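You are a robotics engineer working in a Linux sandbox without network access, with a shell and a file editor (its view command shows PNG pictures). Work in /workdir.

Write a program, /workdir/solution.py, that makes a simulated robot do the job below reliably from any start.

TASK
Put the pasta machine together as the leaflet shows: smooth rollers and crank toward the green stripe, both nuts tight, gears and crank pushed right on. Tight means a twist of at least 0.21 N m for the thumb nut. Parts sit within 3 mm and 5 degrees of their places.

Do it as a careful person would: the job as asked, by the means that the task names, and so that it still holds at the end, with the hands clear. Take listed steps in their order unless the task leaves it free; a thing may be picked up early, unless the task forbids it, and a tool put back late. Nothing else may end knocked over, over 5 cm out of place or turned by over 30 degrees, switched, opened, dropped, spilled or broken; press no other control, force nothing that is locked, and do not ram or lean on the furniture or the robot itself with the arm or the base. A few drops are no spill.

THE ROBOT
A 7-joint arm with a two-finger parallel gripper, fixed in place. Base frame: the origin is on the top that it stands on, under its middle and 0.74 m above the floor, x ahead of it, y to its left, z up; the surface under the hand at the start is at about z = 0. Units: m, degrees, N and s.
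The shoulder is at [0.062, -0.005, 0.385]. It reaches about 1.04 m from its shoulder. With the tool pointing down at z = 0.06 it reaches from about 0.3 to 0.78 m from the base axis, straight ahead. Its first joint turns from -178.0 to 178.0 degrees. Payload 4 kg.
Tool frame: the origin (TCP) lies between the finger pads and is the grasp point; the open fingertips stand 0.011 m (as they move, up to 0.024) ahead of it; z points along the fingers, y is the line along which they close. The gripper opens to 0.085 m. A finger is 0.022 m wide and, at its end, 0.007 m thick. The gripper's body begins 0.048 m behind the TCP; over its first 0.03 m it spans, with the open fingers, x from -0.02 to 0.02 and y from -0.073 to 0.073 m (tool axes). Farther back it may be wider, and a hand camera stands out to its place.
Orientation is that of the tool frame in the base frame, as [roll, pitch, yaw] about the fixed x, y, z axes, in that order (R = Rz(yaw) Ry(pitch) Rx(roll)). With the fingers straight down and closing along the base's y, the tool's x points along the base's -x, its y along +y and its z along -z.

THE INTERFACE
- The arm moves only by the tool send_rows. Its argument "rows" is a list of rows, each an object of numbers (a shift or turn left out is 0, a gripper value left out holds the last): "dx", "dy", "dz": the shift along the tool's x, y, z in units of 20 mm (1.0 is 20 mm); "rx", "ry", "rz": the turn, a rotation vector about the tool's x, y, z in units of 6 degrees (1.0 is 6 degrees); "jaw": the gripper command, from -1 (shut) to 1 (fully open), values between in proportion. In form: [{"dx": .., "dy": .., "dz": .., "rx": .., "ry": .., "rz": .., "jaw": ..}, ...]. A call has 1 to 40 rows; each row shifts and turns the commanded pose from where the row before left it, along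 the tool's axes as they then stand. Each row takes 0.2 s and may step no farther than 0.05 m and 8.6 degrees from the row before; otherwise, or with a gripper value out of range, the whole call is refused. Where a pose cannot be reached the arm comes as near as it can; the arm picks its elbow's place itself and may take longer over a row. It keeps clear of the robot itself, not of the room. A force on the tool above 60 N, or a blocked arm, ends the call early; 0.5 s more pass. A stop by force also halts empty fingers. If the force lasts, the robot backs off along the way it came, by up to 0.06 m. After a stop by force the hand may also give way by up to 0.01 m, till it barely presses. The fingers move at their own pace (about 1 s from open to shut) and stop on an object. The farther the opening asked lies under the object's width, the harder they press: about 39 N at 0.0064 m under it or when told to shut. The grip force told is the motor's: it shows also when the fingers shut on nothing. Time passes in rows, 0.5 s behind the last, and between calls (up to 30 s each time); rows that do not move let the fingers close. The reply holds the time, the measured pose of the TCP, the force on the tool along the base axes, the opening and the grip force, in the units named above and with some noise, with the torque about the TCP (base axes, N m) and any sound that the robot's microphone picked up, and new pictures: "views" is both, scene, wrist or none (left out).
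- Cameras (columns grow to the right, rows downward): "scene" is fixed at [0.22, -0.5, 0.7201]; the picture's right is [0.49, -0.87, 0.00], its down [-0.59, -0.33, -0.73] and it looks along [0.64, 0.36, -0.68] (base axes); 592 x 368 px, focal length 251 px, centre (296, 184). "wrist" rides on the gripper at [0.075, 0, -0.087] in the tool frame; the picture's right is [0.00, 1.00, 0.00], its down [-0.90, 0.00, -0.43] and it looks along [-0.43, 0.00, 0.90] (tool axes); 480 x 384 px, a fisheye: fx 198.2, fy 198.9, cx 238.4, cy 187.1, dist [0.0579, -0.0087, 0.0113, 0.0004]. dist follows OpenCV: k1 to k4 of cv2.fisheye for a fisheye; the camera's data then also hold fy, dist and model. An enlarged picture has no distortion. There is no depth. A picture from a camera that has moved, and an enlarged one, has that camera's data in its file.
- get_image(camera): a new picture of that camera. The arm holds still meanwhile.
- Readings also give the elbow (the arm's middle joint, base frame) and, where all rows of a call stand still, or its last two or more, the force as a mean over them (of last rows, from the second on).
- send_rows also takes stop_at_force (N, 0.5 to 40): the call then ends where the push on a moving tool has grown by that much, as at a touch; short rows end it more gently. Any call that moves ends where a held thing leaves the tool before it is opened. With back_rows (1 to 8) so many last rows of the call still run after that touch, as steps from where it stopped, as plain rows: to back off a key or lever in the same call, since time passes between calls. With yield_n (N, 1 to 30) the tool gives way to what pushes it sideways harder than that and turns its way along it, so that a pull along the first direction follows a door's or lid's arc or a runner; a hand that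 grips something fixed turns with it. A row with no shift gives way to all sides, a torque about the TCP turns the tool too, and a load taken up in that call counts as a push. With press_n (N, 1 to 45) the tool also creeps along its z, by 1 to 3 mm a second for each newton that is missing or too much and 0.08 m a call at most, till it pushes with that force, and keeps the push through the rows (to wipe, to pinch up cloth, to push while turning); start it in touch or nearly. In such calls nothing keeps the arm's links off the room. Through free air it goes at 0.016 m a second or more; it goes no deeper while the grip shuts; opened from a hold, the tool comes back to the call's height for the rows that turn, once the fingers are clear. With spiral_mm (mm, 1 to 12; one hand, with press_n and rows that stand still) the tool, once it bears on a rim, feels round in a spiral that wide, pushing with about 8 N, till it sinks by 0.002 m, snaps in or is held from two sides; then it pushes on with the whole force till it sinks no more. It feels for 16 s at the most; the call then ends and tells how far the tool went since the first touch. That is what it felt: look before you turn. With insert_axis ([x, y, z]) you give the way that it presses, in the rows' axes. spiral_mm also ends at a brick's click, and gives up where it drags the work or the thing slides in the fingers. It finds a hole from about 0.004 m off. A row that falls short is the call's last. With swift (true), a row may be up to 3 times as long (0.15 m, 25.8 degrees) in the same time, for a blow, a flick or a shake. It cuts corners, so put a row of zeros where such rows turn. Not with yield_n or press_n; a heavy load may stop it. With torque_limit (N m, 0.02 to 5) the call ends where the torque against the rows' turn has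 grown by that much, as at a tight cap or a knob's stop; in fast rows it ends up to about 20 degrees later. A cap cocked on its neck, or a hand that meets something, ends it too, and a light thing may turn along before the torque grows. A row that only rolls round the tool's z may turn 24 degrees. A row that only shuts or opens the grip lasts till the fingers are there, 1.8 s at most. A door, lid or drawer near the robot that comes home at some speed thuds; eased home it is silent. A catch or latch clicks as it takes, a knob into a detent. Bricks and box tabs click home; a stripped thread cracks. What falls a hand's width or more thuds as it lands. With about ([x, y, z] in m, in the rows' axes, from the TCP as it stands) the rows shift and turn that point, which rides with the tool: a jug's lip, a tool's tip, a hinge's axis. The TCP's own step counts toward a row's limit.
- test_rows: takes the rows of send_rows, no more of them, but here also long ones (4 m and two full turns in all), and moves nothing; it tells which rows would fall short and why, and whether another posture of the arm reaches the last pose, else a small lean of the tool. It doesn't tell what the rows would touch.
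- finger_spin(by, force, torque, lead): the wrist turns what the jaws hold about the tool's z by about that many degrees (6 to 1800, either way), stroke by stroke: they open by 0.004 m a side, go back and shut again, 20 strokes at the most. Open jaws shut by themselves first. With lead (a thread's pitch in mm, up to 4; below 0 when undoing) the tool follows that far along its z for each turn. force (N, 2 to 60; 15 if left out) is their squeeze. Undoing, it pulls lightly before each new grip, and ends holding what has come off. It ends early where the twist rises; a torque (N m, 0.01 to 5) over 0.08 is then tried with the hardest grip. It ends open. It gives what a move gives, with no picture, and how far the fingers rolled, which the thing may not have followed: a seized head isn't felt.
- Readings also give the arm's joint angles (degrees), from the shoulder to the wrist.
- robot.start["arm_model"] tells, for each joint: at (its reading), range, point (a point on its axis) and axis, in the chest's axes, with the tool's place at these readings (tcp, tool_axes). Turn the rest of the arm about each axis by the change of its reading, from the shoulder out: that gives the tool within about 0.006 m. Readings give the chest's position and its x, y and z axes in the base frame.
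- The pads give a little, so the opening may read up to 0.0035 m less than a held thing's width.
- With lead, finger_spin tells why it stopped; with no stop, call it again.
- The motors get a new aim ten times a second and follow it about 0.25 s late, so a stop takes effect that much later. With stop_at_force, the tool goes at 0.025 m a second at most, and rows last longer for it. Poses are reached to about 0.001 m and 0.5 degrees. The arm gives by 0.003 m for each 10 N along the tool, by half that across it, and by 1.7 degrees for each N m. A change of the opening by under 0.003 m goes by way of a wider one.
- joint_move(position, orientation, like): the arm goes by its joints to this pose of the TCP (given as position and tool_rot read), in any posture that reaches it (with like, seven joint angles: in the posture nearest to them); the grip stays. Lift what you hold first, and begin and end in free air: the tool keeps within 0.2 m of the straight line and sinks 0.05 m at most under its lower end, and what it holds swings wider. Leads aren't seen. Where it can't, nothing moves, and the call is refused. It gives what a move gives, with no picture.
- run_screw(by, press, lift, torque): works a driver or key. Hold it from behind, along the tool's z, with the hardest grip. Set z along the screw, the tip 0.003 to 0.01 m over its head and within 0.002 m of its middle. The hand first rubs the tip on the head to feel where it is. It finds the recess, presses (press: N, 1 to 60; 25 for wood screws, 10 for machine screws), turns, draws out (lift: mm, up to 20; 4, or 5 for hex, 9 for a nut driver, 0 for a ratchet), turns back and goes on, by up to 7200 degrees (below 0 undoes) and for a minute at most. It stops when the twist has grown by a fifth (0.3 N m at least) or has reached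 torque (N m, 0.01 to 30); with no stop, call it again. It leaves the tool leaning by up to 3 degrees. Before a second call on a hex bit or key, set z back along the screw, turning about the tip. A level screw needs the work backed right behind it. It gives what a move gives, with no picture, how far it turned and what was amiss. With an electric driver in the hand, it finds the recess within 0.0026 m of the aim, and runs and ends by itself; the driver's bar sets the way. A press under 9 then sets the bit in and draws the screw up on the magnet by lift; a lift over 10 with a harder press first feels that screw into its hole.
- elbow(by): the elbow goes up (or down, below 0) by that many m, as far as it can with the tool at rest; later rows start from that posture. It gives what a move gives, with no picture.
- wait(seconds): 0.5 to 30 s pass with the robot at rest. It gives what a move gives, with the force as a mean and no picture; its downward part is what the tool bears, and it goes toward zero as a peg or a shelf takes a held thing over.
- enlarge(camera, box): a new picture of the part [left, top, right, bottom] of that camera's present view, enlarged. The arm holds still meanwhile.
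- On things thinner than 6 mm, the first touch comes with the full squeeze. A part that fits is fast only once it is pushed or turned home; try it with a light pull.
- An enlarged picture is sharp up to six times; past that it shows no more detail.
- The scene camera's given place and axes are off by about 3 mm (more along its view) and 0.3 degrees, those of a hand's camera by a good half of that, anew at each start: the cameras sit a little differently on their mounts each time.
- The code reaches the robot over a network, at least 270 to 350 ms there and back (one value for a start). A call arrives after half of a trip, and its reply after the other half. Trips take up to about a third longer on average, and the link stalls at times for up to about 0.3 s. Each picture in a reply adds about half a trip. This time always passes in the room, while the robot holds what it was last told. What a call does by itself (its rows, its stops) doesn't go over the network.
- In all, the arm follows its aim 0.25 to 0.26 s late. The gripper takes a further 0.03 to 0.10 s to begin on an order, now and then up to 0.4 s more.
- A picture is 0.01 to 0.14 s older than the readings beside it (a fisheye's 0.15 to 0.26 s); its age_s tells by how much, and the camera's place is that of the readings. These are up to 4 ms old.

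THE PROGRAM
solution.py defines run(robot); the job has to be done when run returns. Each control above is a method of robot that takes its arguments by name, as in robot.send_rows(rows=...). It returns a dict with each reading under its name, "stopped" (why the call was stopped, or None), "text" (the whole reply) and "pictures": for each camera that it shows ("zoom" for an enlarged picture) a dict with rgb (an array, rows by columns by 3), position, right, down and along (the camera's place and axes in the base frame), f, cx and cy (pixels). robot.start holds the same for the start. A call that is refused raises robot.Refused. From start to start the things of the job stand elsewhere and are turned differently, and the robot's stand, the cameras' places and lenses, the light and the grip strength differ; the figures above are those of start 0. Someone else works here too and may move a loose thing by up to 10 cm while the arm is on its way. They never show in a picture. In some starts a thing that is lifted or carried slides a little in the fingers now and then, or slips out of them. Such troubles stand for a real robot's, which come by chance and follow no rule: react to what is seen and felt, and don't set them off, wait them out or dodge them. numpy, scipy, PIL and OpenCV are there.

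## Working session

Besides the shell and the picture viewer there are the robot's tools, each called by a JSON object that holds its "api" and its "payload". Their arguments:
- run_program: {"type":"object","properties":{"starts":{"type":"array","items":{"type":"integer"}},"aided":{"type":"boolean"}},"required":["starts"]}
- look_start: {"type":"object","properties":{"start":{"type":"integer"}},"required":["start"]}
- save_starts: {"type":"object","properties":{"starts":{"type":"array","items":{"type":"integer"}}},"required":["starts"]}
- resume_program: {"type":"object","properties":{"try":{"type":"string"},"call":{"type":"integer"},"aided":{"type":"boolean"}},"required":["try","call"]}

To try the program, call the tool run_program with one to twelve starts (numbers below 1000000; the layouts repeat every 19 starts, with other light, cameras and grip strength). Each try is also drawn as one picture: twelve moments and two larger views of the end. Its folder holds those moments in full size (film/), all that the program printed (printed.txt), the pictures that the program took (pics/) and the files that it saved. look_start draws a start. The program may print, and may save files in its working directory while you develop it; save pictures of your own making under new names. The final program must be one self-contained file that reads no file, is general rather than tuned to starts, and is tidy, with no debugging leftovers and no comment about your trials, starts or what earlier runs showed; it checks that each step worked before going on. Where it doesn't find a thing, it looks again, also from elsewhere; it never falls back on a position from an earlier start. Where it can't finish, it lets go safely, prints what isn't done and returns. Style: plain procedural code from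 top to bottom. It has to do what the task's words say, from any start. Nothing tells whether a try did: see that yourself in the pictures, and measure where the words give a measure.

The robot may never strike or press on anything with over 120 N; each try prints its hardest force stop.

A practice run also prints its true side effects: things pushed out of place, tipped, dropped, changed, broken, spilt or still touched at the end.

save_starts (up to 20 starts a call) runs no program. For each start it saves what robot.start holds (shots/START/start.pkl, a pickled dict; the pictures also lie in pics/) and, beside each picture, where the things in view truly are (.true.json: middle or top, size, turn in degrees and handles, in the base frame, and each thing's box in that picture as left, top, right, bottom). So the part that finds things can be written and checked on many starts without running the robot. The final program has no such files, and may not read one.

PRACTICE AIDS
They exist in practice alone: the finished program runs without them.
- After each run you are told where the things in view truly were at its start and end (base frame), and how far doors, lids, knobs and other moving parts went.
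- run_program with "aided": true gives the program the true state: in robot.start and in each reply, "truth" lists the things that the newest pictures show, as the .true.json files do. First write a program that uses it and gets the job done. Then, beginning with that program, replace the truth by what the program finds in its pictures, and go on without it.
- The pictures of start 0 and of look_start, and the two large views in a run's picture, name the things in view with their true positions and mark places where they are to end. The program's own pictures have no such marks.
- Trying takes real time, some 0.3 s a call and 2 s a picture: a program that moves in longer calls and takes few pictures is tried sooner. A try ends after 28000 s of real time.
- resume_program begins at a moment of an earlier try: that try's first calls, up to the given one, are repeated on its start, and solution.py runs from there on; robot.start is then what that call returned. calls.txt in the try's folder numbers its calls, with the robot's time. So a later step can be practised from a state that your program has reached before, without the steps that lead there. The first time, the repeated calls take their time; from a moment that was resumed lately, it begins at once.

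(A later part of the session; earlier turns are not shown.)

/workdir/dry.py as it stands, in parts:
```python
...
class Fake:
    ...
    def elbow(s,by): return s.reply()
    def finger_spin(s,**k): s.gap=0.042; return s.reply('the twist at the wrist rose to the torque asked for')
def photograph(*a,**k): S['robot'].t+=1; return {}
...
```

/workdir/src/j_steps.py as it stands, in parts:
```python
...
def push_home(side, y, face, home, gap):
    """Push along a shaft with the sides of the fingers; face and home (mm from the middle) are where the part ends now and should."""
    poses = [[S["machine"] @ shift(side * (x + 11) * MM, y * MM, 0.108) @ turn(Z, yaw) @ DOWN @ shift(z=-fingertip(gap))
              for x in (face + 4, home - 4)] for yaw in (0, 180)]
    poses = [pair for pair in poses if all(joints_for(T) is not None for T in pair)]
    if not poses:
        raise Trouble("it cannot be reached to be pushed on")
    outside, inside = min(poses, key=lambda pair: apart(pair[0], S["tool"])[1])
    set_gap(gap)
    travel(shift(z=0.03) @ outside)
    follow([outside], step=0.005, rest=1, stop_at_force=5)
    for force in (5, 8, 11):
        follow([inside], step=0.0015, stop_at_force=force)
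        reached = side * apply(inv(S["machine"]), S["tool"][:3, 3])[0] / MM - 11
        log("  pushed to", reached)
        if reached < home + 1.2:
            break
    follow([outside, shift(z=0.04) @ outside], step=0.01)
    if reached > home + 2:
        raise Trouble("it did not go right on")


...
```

```bash
cd /workdir && grep -h -B2 "DROPPED" runs/019*/log.txt runs/021*/log.txt | cut -c1-260; grep -h "pushed to\|nut over" runs/019*/log.txt | cut -c1-150 | tr '\n' ';' | sed 's/the twist at the wrist//g; s/  pushed to//g; s/\(\.[0-9][0-9]\)[0-9]*/\1/g'; echo; grep -h "^cal\|base guess" runs/019*/log.txt | cut -c1-120
```

```text
    #84 t190 (80.3 -0.7 290.5 | 0.4 -0.1 89.9) F [-0.1  0.6 -3. ] M [-0.04  0.06 -0.03] g16.0/41 q 40 34 36 88 -20 66 -45
    #85 t193 (80.5 -0.7 231.4 | 0.3 -0.2 90.0) F [0.3 0.1 0.6] M [ 0.01 -0.02 -0.02] g0.0/33 q 38 38 33 93 -23 57 -43 heard: thud stopped in row 14: the held thing left the tool
DROPPED frame
--
    #105 t227 (-308.6 131.9 270.0 | -0.4 19.9 -57.1) F [ 0.6 -1.3  0.9] M [ 0.06 -0.01  0.  ] g0.0/29 q -22 65 18 25 3 84 -73 stopped in row 8: the held thing left the tool
    #106 t228 (-308.3 132.7 268.1 | -0.2 19.9 -57.1) F [-0.4  0.6 -0.1] M [0.03 0.03 0.01] g0.0/29 q -22 65 18 25 3 84 -73
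DROPPED chute
--
    #109 t274 (80.2 1.7 291.4 | 0.2 -0.2 90.1) F [ 0.3 -1.8 -3.8] M [-0.11 -0.03 -0.01] g16.0/33 q 33 43 22 66 -16 74 -57
    #110 t279 (79.2 1.8 212.9 | 0.2 -0.4 90.1) F [ 0.3 -0.4 -0.9] M [-0.02  0.01 -0.01] g0.4/27 q 33 48 21 72 -17 63 -55 stopped in row 18: the held thing left the tool
DROPPED frame
--
    #332 t821 (144.6 -144.8 57.3 | -0.4 0.1 0.1) F [-0.6 -2.7  2.4] M [ 0.18 -0.08 -0.02] g0.0/23 q 17 53 7 98 -11 30 -48 stopped in row 2: the held thing left the tool
    #333 t822 (146.4 -141.6 53.7 | 0.1 -0.2 0.1) F [-0.4 -0.4 -0.1] M [-0.06 -0.03  0.02] g0.0/23 q 17 53 7 98 -11 30 -48
DROPPED nut
  nut over 0.00 ;  nut over 0.00 ;  nut over 0.00  rose to the torque asked for;  nut over 0.00 ;  nut over 0.00 ;  nut over 0.00  rose to the torque asked for; 101.68; 101.82; 102.69; 102.98; 116.66;  nut over 0.00 ;  nut over 0.00 ;  nut over 0.00  rose to the torque asked for;  nut over 0.00 ;  nut over 0.00 ;  nut over 0.00  rose to the torque asked for; 102.61; 102.57; 102.67; 102.49; 117.14;
base guess (469.5 -96.1 0.0 | 0.0 0.0 135.0) 0.49449035812672176
cal (471.0 -95.3 0.0 | 0.0 0.0 135.0) 0.8238188976377953 [ 1.1367  0.5565 -4.0224] [-0.3177  0.1083  0.0534]
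base guess (468.5 96.3 0.0 | 0.0 0.0 45.0) 0.6101928374655647
cal (469.6 95.8 0.0 | 0.0 0.0 44.9) 0.746356833398976 [-0.8248  0.6647 -0.0098] [0.0739 0.0474 0.0403]
base guess (537.8 95.7 0.0 | 0.0 0.0 45.0) 0.5674931129476584
cal (540.9 95.4 0.0 | 0.0 0.0 45.1) 0.8269841269841269 [0.9679 0.7927 1.8525] [-0.1505 -0.044   0.0176]
base guess (543.4 -93.2 0.0 | 0.0 0.0 135.1) 0.554945054945055
cal (541.4 -95.5 0.0 | 0.0 0.0 135.2) 0.8631035167891913 [-0.3227 -2.0072  0.9557] [ 0.1649 -0.0635 -0.1549]
base guess (542.1 164.4 0.0 | 0.0 0.0 45.2) 0.6584022038567493
cal (541.2 166.3 0.0 | 0.0 0.0 45.2) 0.8222879684418146 [ 1.626  -1.3342 -2.0795] [-0.1293 -0.0105 -0.036 ]
base guess (540.2 -95.5 0.0 | 0.0 0.0 134.9) 0.628099173553719
cal (540.9 -95.6 0.0 | 0.0 0.0 134.8) 0.8549089469517023 [-0.0031  0.7381  1.223 ] [0.0135 0.0083 0.0932]grep: runs/021*/log.txt: No such file or directory
```

```bash
cd /workdir && sed -n '/MARK nut2/,/MARK gear2/p' runs/019_start26/log.txt | cut -c1-250; sed -n '/MARK crank/,/MARK final/p' runs/019_start26/log.txt | cut -c1-220 | tail -22
```

```text
== MARK nut2 call 377 real 1238
    #378 t998 (305.3 -3.4 292.1 | -0.1 -0.0 44.9) F [ 0.9 -0.1 -0.2] M [-0.02  0.02  0.  ] g41.7/0 q 19 7 -5 122 1 50 -25
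   still gear 0.83
   still nut 0.83
   still crank 0.77
plan nut (254.4 -54.7 0.0 | 0.0 0.0 0.0) None
stage nut ('(-2.6 0.0 27.2 | 0.0 -10.0 0.0)', '(260.0 -160.0 0.0 | 0.0 0.0 0.0)')
    #380 t1002 (305.1 -3.5 292.0 | -0.1 0.0 44.8) F [-1.6 -0.3  0. ] M [ 0.01  0.01 -0.02] g35.6/0 q 19 7 -5 122 1 50 -25
    #381 t1005 (243.0 -53.7 88.1 | 0.0 -10.1 0.0) F [0.1 0.1 0.4] M [-0.04  0.01 -0.03] g35.6/0 q 10 44 0 117 -19 26 -38
  close nut (-0.6 -0.1 0.0 | 0.0 0.0 0.0) 0.69
    #383 t1009 (250.3 -54.2 28.1 | 0.0 -10.1 0.0) F [-0.2  0.4 -0.1] M [ 0.01  0.02 -0.01] g35.6/0 q 9 52 -3 117 -20 17 -37
    #384 t1010 (250.3 -54.1 28.1 | 0.0 -10.1 0.0) F [0.4 0.2 0.7] M [-0.01  0.02 -0.02] g27.6/36 q 9 52 -3 117 -20 17 -37
    #385 t1012 (251.2 -53.6 52.0 | 0.0 -10.1 0.0) F [-0.2  0.8 -1.4] M [0.01 0.01 0.  ] g27.6/36 q 10 49 -2 118 -20 20 -37
    #386 t1014 (257.7 -160.1 57.5 | -0.1 -10.1 0.0) F [-1.1  0.2 -0.6] M [0.01 0.01 0.  ] g27.6/36 q 21 52 2 100 -20 33 -47
  held nut (-0.0 0.0 0.1 | 0.0 0.0 -0.0) 0.75
    #388 t1016 (257.2 -160.7 58.1 | 0.0 -10.1 0.0) F [-0.1 -0.1 -0.2] M [ 0.    0.04 -0.01] g27.6/36 q 21 52 2 100 -20 34 -47
    #389 t1018 (255.8 -158.8 58.6 | 0.0 -10.1 0.0) F [-0.3  0.8 -0.2] M [ 0.01  0.02 -0.01] g27.6/36 q 21 52 2 100 -20 34 -47
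    #390 t1020 (256.2 -160.8 31.7 | -0.1 -10.1 0.0) F [-0.4 -0.4 -0.7] M [ 0.03 -0.   -0.03] g27.6/36 q 20 56 2 100 -21 31 -46
    #391 t1022 (255.9 -160.7 27.9 | 0.0 -10.1 0.0) F [ 0.4 -0.1  0.5] M [ 0.03 -0.01  0.02] g27.6/36 q 20 56 1 100 -21 30 -46
    #392 t1023 (255.7 -159.6 26.8 | 0.2 -10.0 -0.4) F [ 0.   0.1 -0.6] M [-0.03  0.    0.02] g35.7/0 q 21 56 2 100 -21 30 -46
    #393 t1025 (248.0 -159.3 66.4 | 0.2 -10.0 -0.4) F [0.6 0.1 0. ] M [ 0.02 -0.01  0.01] g35.7/0 q 21 52 3 100 -20 35 -47
    #394 t1028 (326.6 -123.3 291.6 | 0.3 -0.1 30.0) F [-0.1  0.1 -0.5] M [-0.02  0.01  0.  ] g35.7/0 q 36 20 4 104 -2 56 -46
   still gear 0.83
   still nut 0.82
plan nut (259.9 -160.1 0.0 | 0.0 0.0 0.0) ('(-0.0 0.0 27.0 | 0.0 -0.0 0.0)', '(80.0 -0.0 153.0 | 0.0 0.0 0.0)')
    #396 t1030 (326.6 -123.3 291.6 | 0.3 -0.1 30.0) F [0.6 0.3 0.3] M [0.01 0.01 0.02] g35.7/0 q 36 20 4 104 -2 56 -46
    #397 t1033 (259.2 -160.4 88.1 | -0.3 0.2 -0.2) F [-1.1 -0.3  0.4] M [0.05 0.02 0.  ] g35.7/0 q 32 47 8 105 -13 29 -60
  close nut (-0.5 0.1 0.0 | 0.0 0.0 0.0) 0.66
    #399 t1037 (258.7 -159.6 26.8 | 0.1 -0.3 -0.1) F [-0.3 -0.1  0.2] M [0.03 0.01 0.  ] g35.7/0 q 30 54 6 104 -14 22 -58
    #400 t1039 (258.7 -159.6 27.2 | 0.1 -0.3 -0.1) F [ 0.1 -0.3  0.8] M [ 0.04 -0.01 -0.01] g27.6/36 q 30 54 6 104 -14 22 -58
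    #401 t1040 (258.7 -159.9 53.1 | -0.0 -0.3 -0.1) F [ 0.5 -1.2 -1. ] M [0.   0.03 0.  ] g27.6/36 q 30 51 7 105 -14 25 -58
    #402 t1045 (79.4 -0.6 205.2 | 0.1 -0.3 -0.1) F [ 0.2 -0.2 -2.1] M [ 0.    0.04 -0.02] g27.6/36 q 4 31 13 107 -10 44 -30
  held nut (0.3 -0.0 0.1 | 0.0 -0.1 -0.0) 0.73
    #404 t1047 (79.4 -0.6 200.5 | 0.1 -0.3 -0.1) F [ 0.4 -0.5 -1.2] M [ 0.04 -0.02 -0.02] g27.6/36 q 4 32 13 107 -10 43 -30
    #405 t1049 (79.9 -0.6 192.8 | 0.2 -0.2 -0.1) F [-1.8  3.3 -0.3] M [0.07 0.04 0.01] g27.6/36 q 4 32 13 108 -10 42 -30
    #406 t1051 (79.5 0.1 187.6 | 0.2 -0.3 -0.1) F [-2.1  1.3  0.3] M [0.03 0.03 0.01] g27.6/36 q 3 33 13 108 -11 41 -30 stopped in row 6: FORCE
  in 7.8 True
  seat nut (0.1 0.2 7.8 | 0.2 0.0 -0.1)
    #407 t1114 (81.0 0.0 184.8 | 0.4 -0.5 179.9) F [ 0.1 -0.6 -0.5] M [-0.04 -0.01 -0.04] g41.7/0 q 33 45 60 110 -49 55 -174 fingers rolled: 900.0 strokes: 6
  nut over 0.005003902462780041 
    #408 t1186 (79.9 -0.2 182.2 | -0.4 -0.9 179.9) F [ 1.1 -0.4 -0.1] M [-0.05 -0.04 -0.01] g41.7/0 q 34 46 61 110 -49 55 -174 fingers rolled: 900.0 strokes: 6
  nut over 0.00240967866847 
    #409 t1235 (80.5 -0.2 180.9 | -0.2 0.9 -25.8) F [-0.4 -0.2  0.4] M [ 0.    0.   -0.01] g41.7/0 q 10 34 21 110 -17 39 -50 fingers rolled: 363.0 strokes: 5 stopped: the twist at the wrist rose to the torque asked for
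  nut over 0.0010934819964953102 the twist at the wrist rose to the torque asked for
    #410 t1237 (82.3 0.6 222.3 | -0.3 0.9 -25.8) F [-0.1 -0.8  0.6] M [-0.02 -0.02  0.  ] g41.7/0 q 11 29 23 108 -14 45 -52
  check nut (0.5 -0.1 -0.3 | 0.0 0.0 0.0) 0.75
== MARK gear1 call 412 real 1639
    #413 t1242 (-29.3 -186.6 290.0 | -0.0 0.0 -15.2) F [ 0.4 -0.1  0.2] M [-0.01 -0.03 -0.02] g41.7/0 q 9 51 19 50 -15 81 -54
   still gear 0.85
   still gear 0.85
   still gear 0.84
plan wheel (-100.7 -165.9 0.0 | 0.0 0.0 0.0) None
stand ('(11.7 -9.8 25.6 | 0.0 -50.0 140.0)', '(240.0 -160.0 0.0 | 0.0 0.0 -30.0)')
    #415 t1244 (-29.3 -186.4 290.0 | -0.0 0.0 -15.2) F [-0.1  0.6 -0.1] M [ 0.02 -0.01  0.01] g32.0/0 q 9 51 19 50 -15 81 -54
    #416 t1252 (-52.8 -205.8 65.5 | -0.0 -49.8 140.0) F [0.4 0.4 0.4] M [-0.05 -0.02 -0.02] g32.0/0 q 25 84 14 37 34 78 61
  close gear (0.2 -0.5 0.0 | 0.0 0.0 0.0) 0.88
    #418 t1257 (-87.6 -174.5 26.0 | -0.2 -50.2 140.2) F [-0.1  0.3 -0.4] M [ 0.    0.01 -0.02] g32.0/0 q 22 87 15 39 36 72 60
    #419 t1258 (-87.6 -174.6 26.2 | -0.1 -50.2 140.1) F [-0.4  0.   0.5] M [-0.02 -0.01  0.  ] g23.5/36 q 22 87 15 39 36 72 60
    #420 t1260 (-88.4 -175.2 52.8 | -0.1 -50.2 140.1) F [-0.  -0.7  0.3] M [-0.   -0.06  0.04] g23.5/36 q 22 84 14 41 36 73 60
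    #421 t1267 (255.9 -170.5 55.2 | 0.1 39.7 -29.9) F [-0.4  0.1 -0.5] M [-0.01 -0.01  0.02] g23.5/36 q 72 74 46 86 -13 53 -110
  held gear (-0.1 -0.0 0.5 | -0.0 1.1 -0.0) 0.77
    #423 t1270 (256.5 -170.0 56.7 | 0.1 39.7 -29.9) F [-0.6  0.1  1.1] M [ 0.03 -0.01  0.  ] g23.5/36 q 72 74 46 86 -13 53 -110
    #424 t1272 (256.1 -169.8 31.4 | -0.4 40.0 -30.3) F [-0.8  0.3 -0.7] M [0.03 0.01 0.01] g23.5/36 q 72 76 46 85 -14 52 -112
    #425 t1274 (256.7 -169.0 27.7 | -0.1 39.9 -30.3) F [-0.4 -0.4  0.9] M [ 0.01  0.01 -0.02] g23.5/35 q 72 77 45 84 -14 52 -112 stopped in row 6: FORCE
    #426 t1275 (255.8 -169.5 27.5 | -0.1 39.9 -30.3) F [-0.3  1.3  0. ] M [-0.01 -0.01  0.03] g31.6/0 q 72 77 45 84 -14 52 -112
    #427 t1277 (277.9 -181.7 59.2 | -0.2 39.9 -30.3) F [ 0.8  0.3 -0.3] M [0.   0.   0.01] g31.6/0 q 74 74 46 83 -14 57 -112
    #428 t1279 (278.3 -182.0 59.4 | -0.1 39.9 -30.4) F [-0.4 -0.3 -0.4] M [-0.01 -0.03 -0.05] g31.6/0 q 58 66 15 82 22 58 -139 short: row 1
    #429 t1282 (257.7 -232.8 292.4 | 0.3 0.2 -75.2) F [ 0.1  0.1 -0.7] M [0.01 0.02 0.01] g31.6/0 q 36 35 12 79 -8 67 -142
   still gear 0.82
   still wheel 0.65
plan wheel (238.9 -161.6 0.0 | 0.0 0.0 -30.4) ('(-11.5 0.0 31.3 | 0.0 -0.0 0.0)', '(-109.0 -47.0 103.0 | 0.0 0.0 0.0)')
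    #431 t1284 (257.8 -232.8 292.2 | 0.3 0.2 -75.1) F [-0.2 -0.1 -0.2] M [-0.01 -0.02 -0.01] g31.6/0 q 36 35 12 79 -8 67 -142
    #432 t1287 (229.8 -156.6 90.3 | -0.1 0.1 -30.4) F [ 0.5  0.4 -0.1] M [ 0.01 -0.03  0.02] g31.6/0 q 22 47 -1 103 2 30 -99
  close wheel (-0.3 2.0 0.0 | 0.0 0.0 0.1) 0.89
    #434 t1292 (230.0 -153.6 32.9 | -0.1 0.1 -30.5) F [ 0.4  0.1 -0.1] M [-0.04 -0.04 -0.02] g31.6/0 q 21 54 -2 103 4 22 -101
    #435 t1294 (230.0 -153.5 33.0 | -0.1 0.1 -30.5) F [ 0.4  0.1 -0.2] M [0.01 0.02 0.02] g23.7/36 q 21 54 -2 103 4 22 -101
    #436 t1295 (229.2 -153.7 56.7 | -0.2 0.1 -30.5) F [ 0.4 -0.1 -0.6] M [0.03 0.01 0.  ] g23.7/36 q 21 51 -2 104 4 25 -101
    #437 t1301 (-135.3 -44.9 131.5 | -0.2 -0.3 -0.1) F [-0.2  0.2 -0.2] M [-0.01 -0.02  0.02] g23.7/36 q -19 60 -10 62 9 60 -35
    #438 t1303 (-135.7 -48.7 137.4 | 0.2 0.0 -0.1) F [-0.6 -0.7 -0.3] M [-0.   -0.01  0.01] g23.7/36 q -18 59 -9 61 9 61 -36
  held wheel (-0.1 -0.0 -0.4 | 0.0 0.1 0.0) 0.83
    #440 t1305 (-135.5 -47.3 136.5 | -0.1 0.4 -0.1) F [-0.1  0.3 -0.2] M [-0.01  0.    0.02] g23.7/36 q -19 59 -9 62 10 59 -36
    #441 t1306 (-130.6 -46.9 136.9 | -0.1 0.4 -0.1) F [ 0.3 -0.4  0. ] M [-0.01  0.04 -0.05] g23.7/36 q -18 58 -9 63 10 59 -36
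    #442 t1308 (-123.5 -47.4 136.7 | -0.1 0.7 -0.1) F [-2.5 -0.6 -0.4] M [-0.01  0.06  0.02] g23.7/36 q -18 57 -9 66 10 57 -37
    #443 t1310 (-115.9 -47.9 135.9 | 0.0 0.5 -0.1) F [-0.8  0.9 -1.3] M [-0.01  0.01  0.01] g23.7/36 q -18 57 -9 67 9 56 -37
  in -4.3 False
  seat wheel (4.3 -0.9 -0.1 | 0.0 0.4 -0.1)
    #444 t1311 (-116.0 -48.2 137.2 | -0.1 0.5 -0.1) F [-0.1  0.4  0.5] M [-0.02 -0.01  0.06] g29.7/0 q -18 57 -9 67 9 57 -37
    #445 t1313 (-115.9 -48.7 177.0 | -0.1 0.4 -0.1) F [-0.1 -1.3  0.2] M [-0.02  0.01  0.  ] g29.7/0 q -18 54 -9 65 9 61 -37
    #446 t1315 (-115.9 -48.6 176.7 | -0.1 0.4 -0.1) F [-0.6 -0.6  0.3] M [-0.01 -0.01 -0.05] g11.6/0 q -18 54 -9 65 9 61 -37
    #447 t1316 (-131.1 -46.4 163.4 | 0.2 0.1 -0.1) F [-0.8 -0.5  0.7] M [0.   0.03 0.03] g11.6/0 q -18 57 -9 62 9 62 -36
    #448 t1319 (-130.8 -46.7 132.6 | -0.0 -0.1 0.3) F [-0.2  0.1 -0.2] M [ 0.01 -0.01  0.  ] g11.6/0 q -18 59 -9 63 9 59 -35
    #449 t1323 (-112.7 -46.5 132.8 | -0.1 0.4 -0.2) F [-1.3  0.9  0.1] M [0.03 0.03 0.01] g11.6/0 q -18 57 -10 68 10 56 -38 stopped in row 15: FORCE
  pushed to 101.68285142937623
    #450 t1325 (-132.6 -47.3 172.2 | 0.0 -0.4 0.1) F [-0.2  0.6 -0.9] M [-0.01 -0.01  0.02] g11.6/0 q -19 56 -10 60 9 64 -36
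  check wheel (0.0 -0.4 -0.8 | 0.0 0.0 0.0) 0.83
== MARK gear2 call 452 real 1742
    #589 t1647 (183.5 22.7 131.8 | -0.1 -19.9 -179.9) F [ 0.9 -0.5  0.4] M [-0.01 -0.01  0.02] g19.9/36 q 4 36 -21 138 92 30 25
    #590 t1648 (177.1 23.2 132.3 | 0.0 -19.9 -179.9) F [-0.8  0.1 -0.7] M [-0.01 -0.06  0.01] g19.9/35 q 3 36 -20 137 92 30 26
    #591 t1650 (170.8 22.5 132.6 | 0.0 -19.9 -179.9) F [-0.1 -0.1 -0.4] M [ 0.03 -0.01 -0.04] g19.9/36 q 2 36 -20 137 92 29 28
    #592 t1652 (159.7 22.4 131.8 | 0.0 -19.9 -179.9) F [ 0.5  0.4 -0.5] M [-0.03  0.    0.01] g19.9/36 q 1 36 -19 136 92 28 30
    #593 t1653 (154.7 22.8 132.9 | -0.1 -19.8 -179.8) F [-0.9  0.4 -1.6] M [ 0.01 -0.07  0.03] g19.9/36 q 0 36 -19 135 91 28 32
  in -1.7 False
  seat crank (-1.7 -0.4 0.0 | 0.1 -0.4 0.2)
    #594 t1656 (154.9 18.5 108.3 | 0.4 -20.0 179.4) F [0.3 4.1 3.2] M [-0.28  0.   -0.24] g19.9/35 q 0 41 -19 135 101 30 21
    #595 t1659 (152.7 5.8 81.1 | -0.4 -19.5 179.6) F [-2.3  6.6  1.6] M [-0.25 -0.15 -0.38] g19.9/36 q 2 46 -19 132 103 31 19
    #596 t1661 (157.5 -18.5 65.3 | -0.4 -19.4 -179.8) F [-0.1  8.2 -4.4] M [-0.3  -0.25 -0.42] g19.9/35 q 4 50 -19 129 101 32 19
    #597 t1664 (156.1 -49.5 62.0 | -0.2 -19.8 -179.4) F [ 0.5  4.9 -4.3] M [-0.26 -0.18 -0.27] g19.9/35 q 7 51 -19 124 95 32 25
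    #598 t1666 (156.1 -49.5 62.3 | -0.2 -19.7 -179.3) F [0.2 0.4 0.5] M [-0.06  0.01  0.02] g26.3/0 q 6 50 -19 124 95 32 26
    #599 t1668 (169.2 -53.2 103.3 | 0.1 -20.6 -178.6) F [-0.7 -0.4 -0.2] M [0.01 0.01 0.01] g26.3/0 q 8 44 -21 125 86 33 33
    #600 t1669 (168.9 -53.3 103.0 | 0.1 -20.6 -178.6) F [-0.7 -0.6  0.3] M [ 0.01 -0.01  0.01] g12.5/0 q 8 44 -21 125 86 33 33
    #601 t1674 (141.8 -46.7 162.1 | -0.1 0.2 -180.0) F [0.4 0.6 0.5] M [-0.01 -0.02 -0.03] g12.5/0 q -23 43 -42 110 41 44 93
    #602 t1676 (140.0 -47.0 133.1 | -0.2 0.2 -179.9) F [-0.9  0.1 -0.1] M [ 0.    0.01 -0.01] g12.5/0 q -21 46 -38 111 44 40 90
    #603 t1679 (127.7 -46.5 133.0 | -0.0 0.0 179.7) F [ 1.2  0.6 -0.2] M [0.   0.01 0.02] g12.5/0 q -22 46 -38 109 44 40 92 stopped in row 12: FORCE
  pushed to 116.66358491527096
    #604 t1682 (141.0 -46.1 173.0 | 0.1 -0.1 179.7) F [ 0.2 -0.2  0.5] M [ 0.01 -0.01 -0.02] g12.5/0 q -23 41 -42 110 40 44 93
  check crank (-0.3 1.7 -1.1 | 0.0 0.0 0.0) 0.45
   truth [{'name': 'roller crank', 'centre': [0.486, 0.027, 0.078], 'size': [0.09, 0.02, 0.078], 'yaw': -46.0, 'tilt': 93, 'foot_top_z': [0.031, 0.125]}]
== MARK final call 606 real 2226
```

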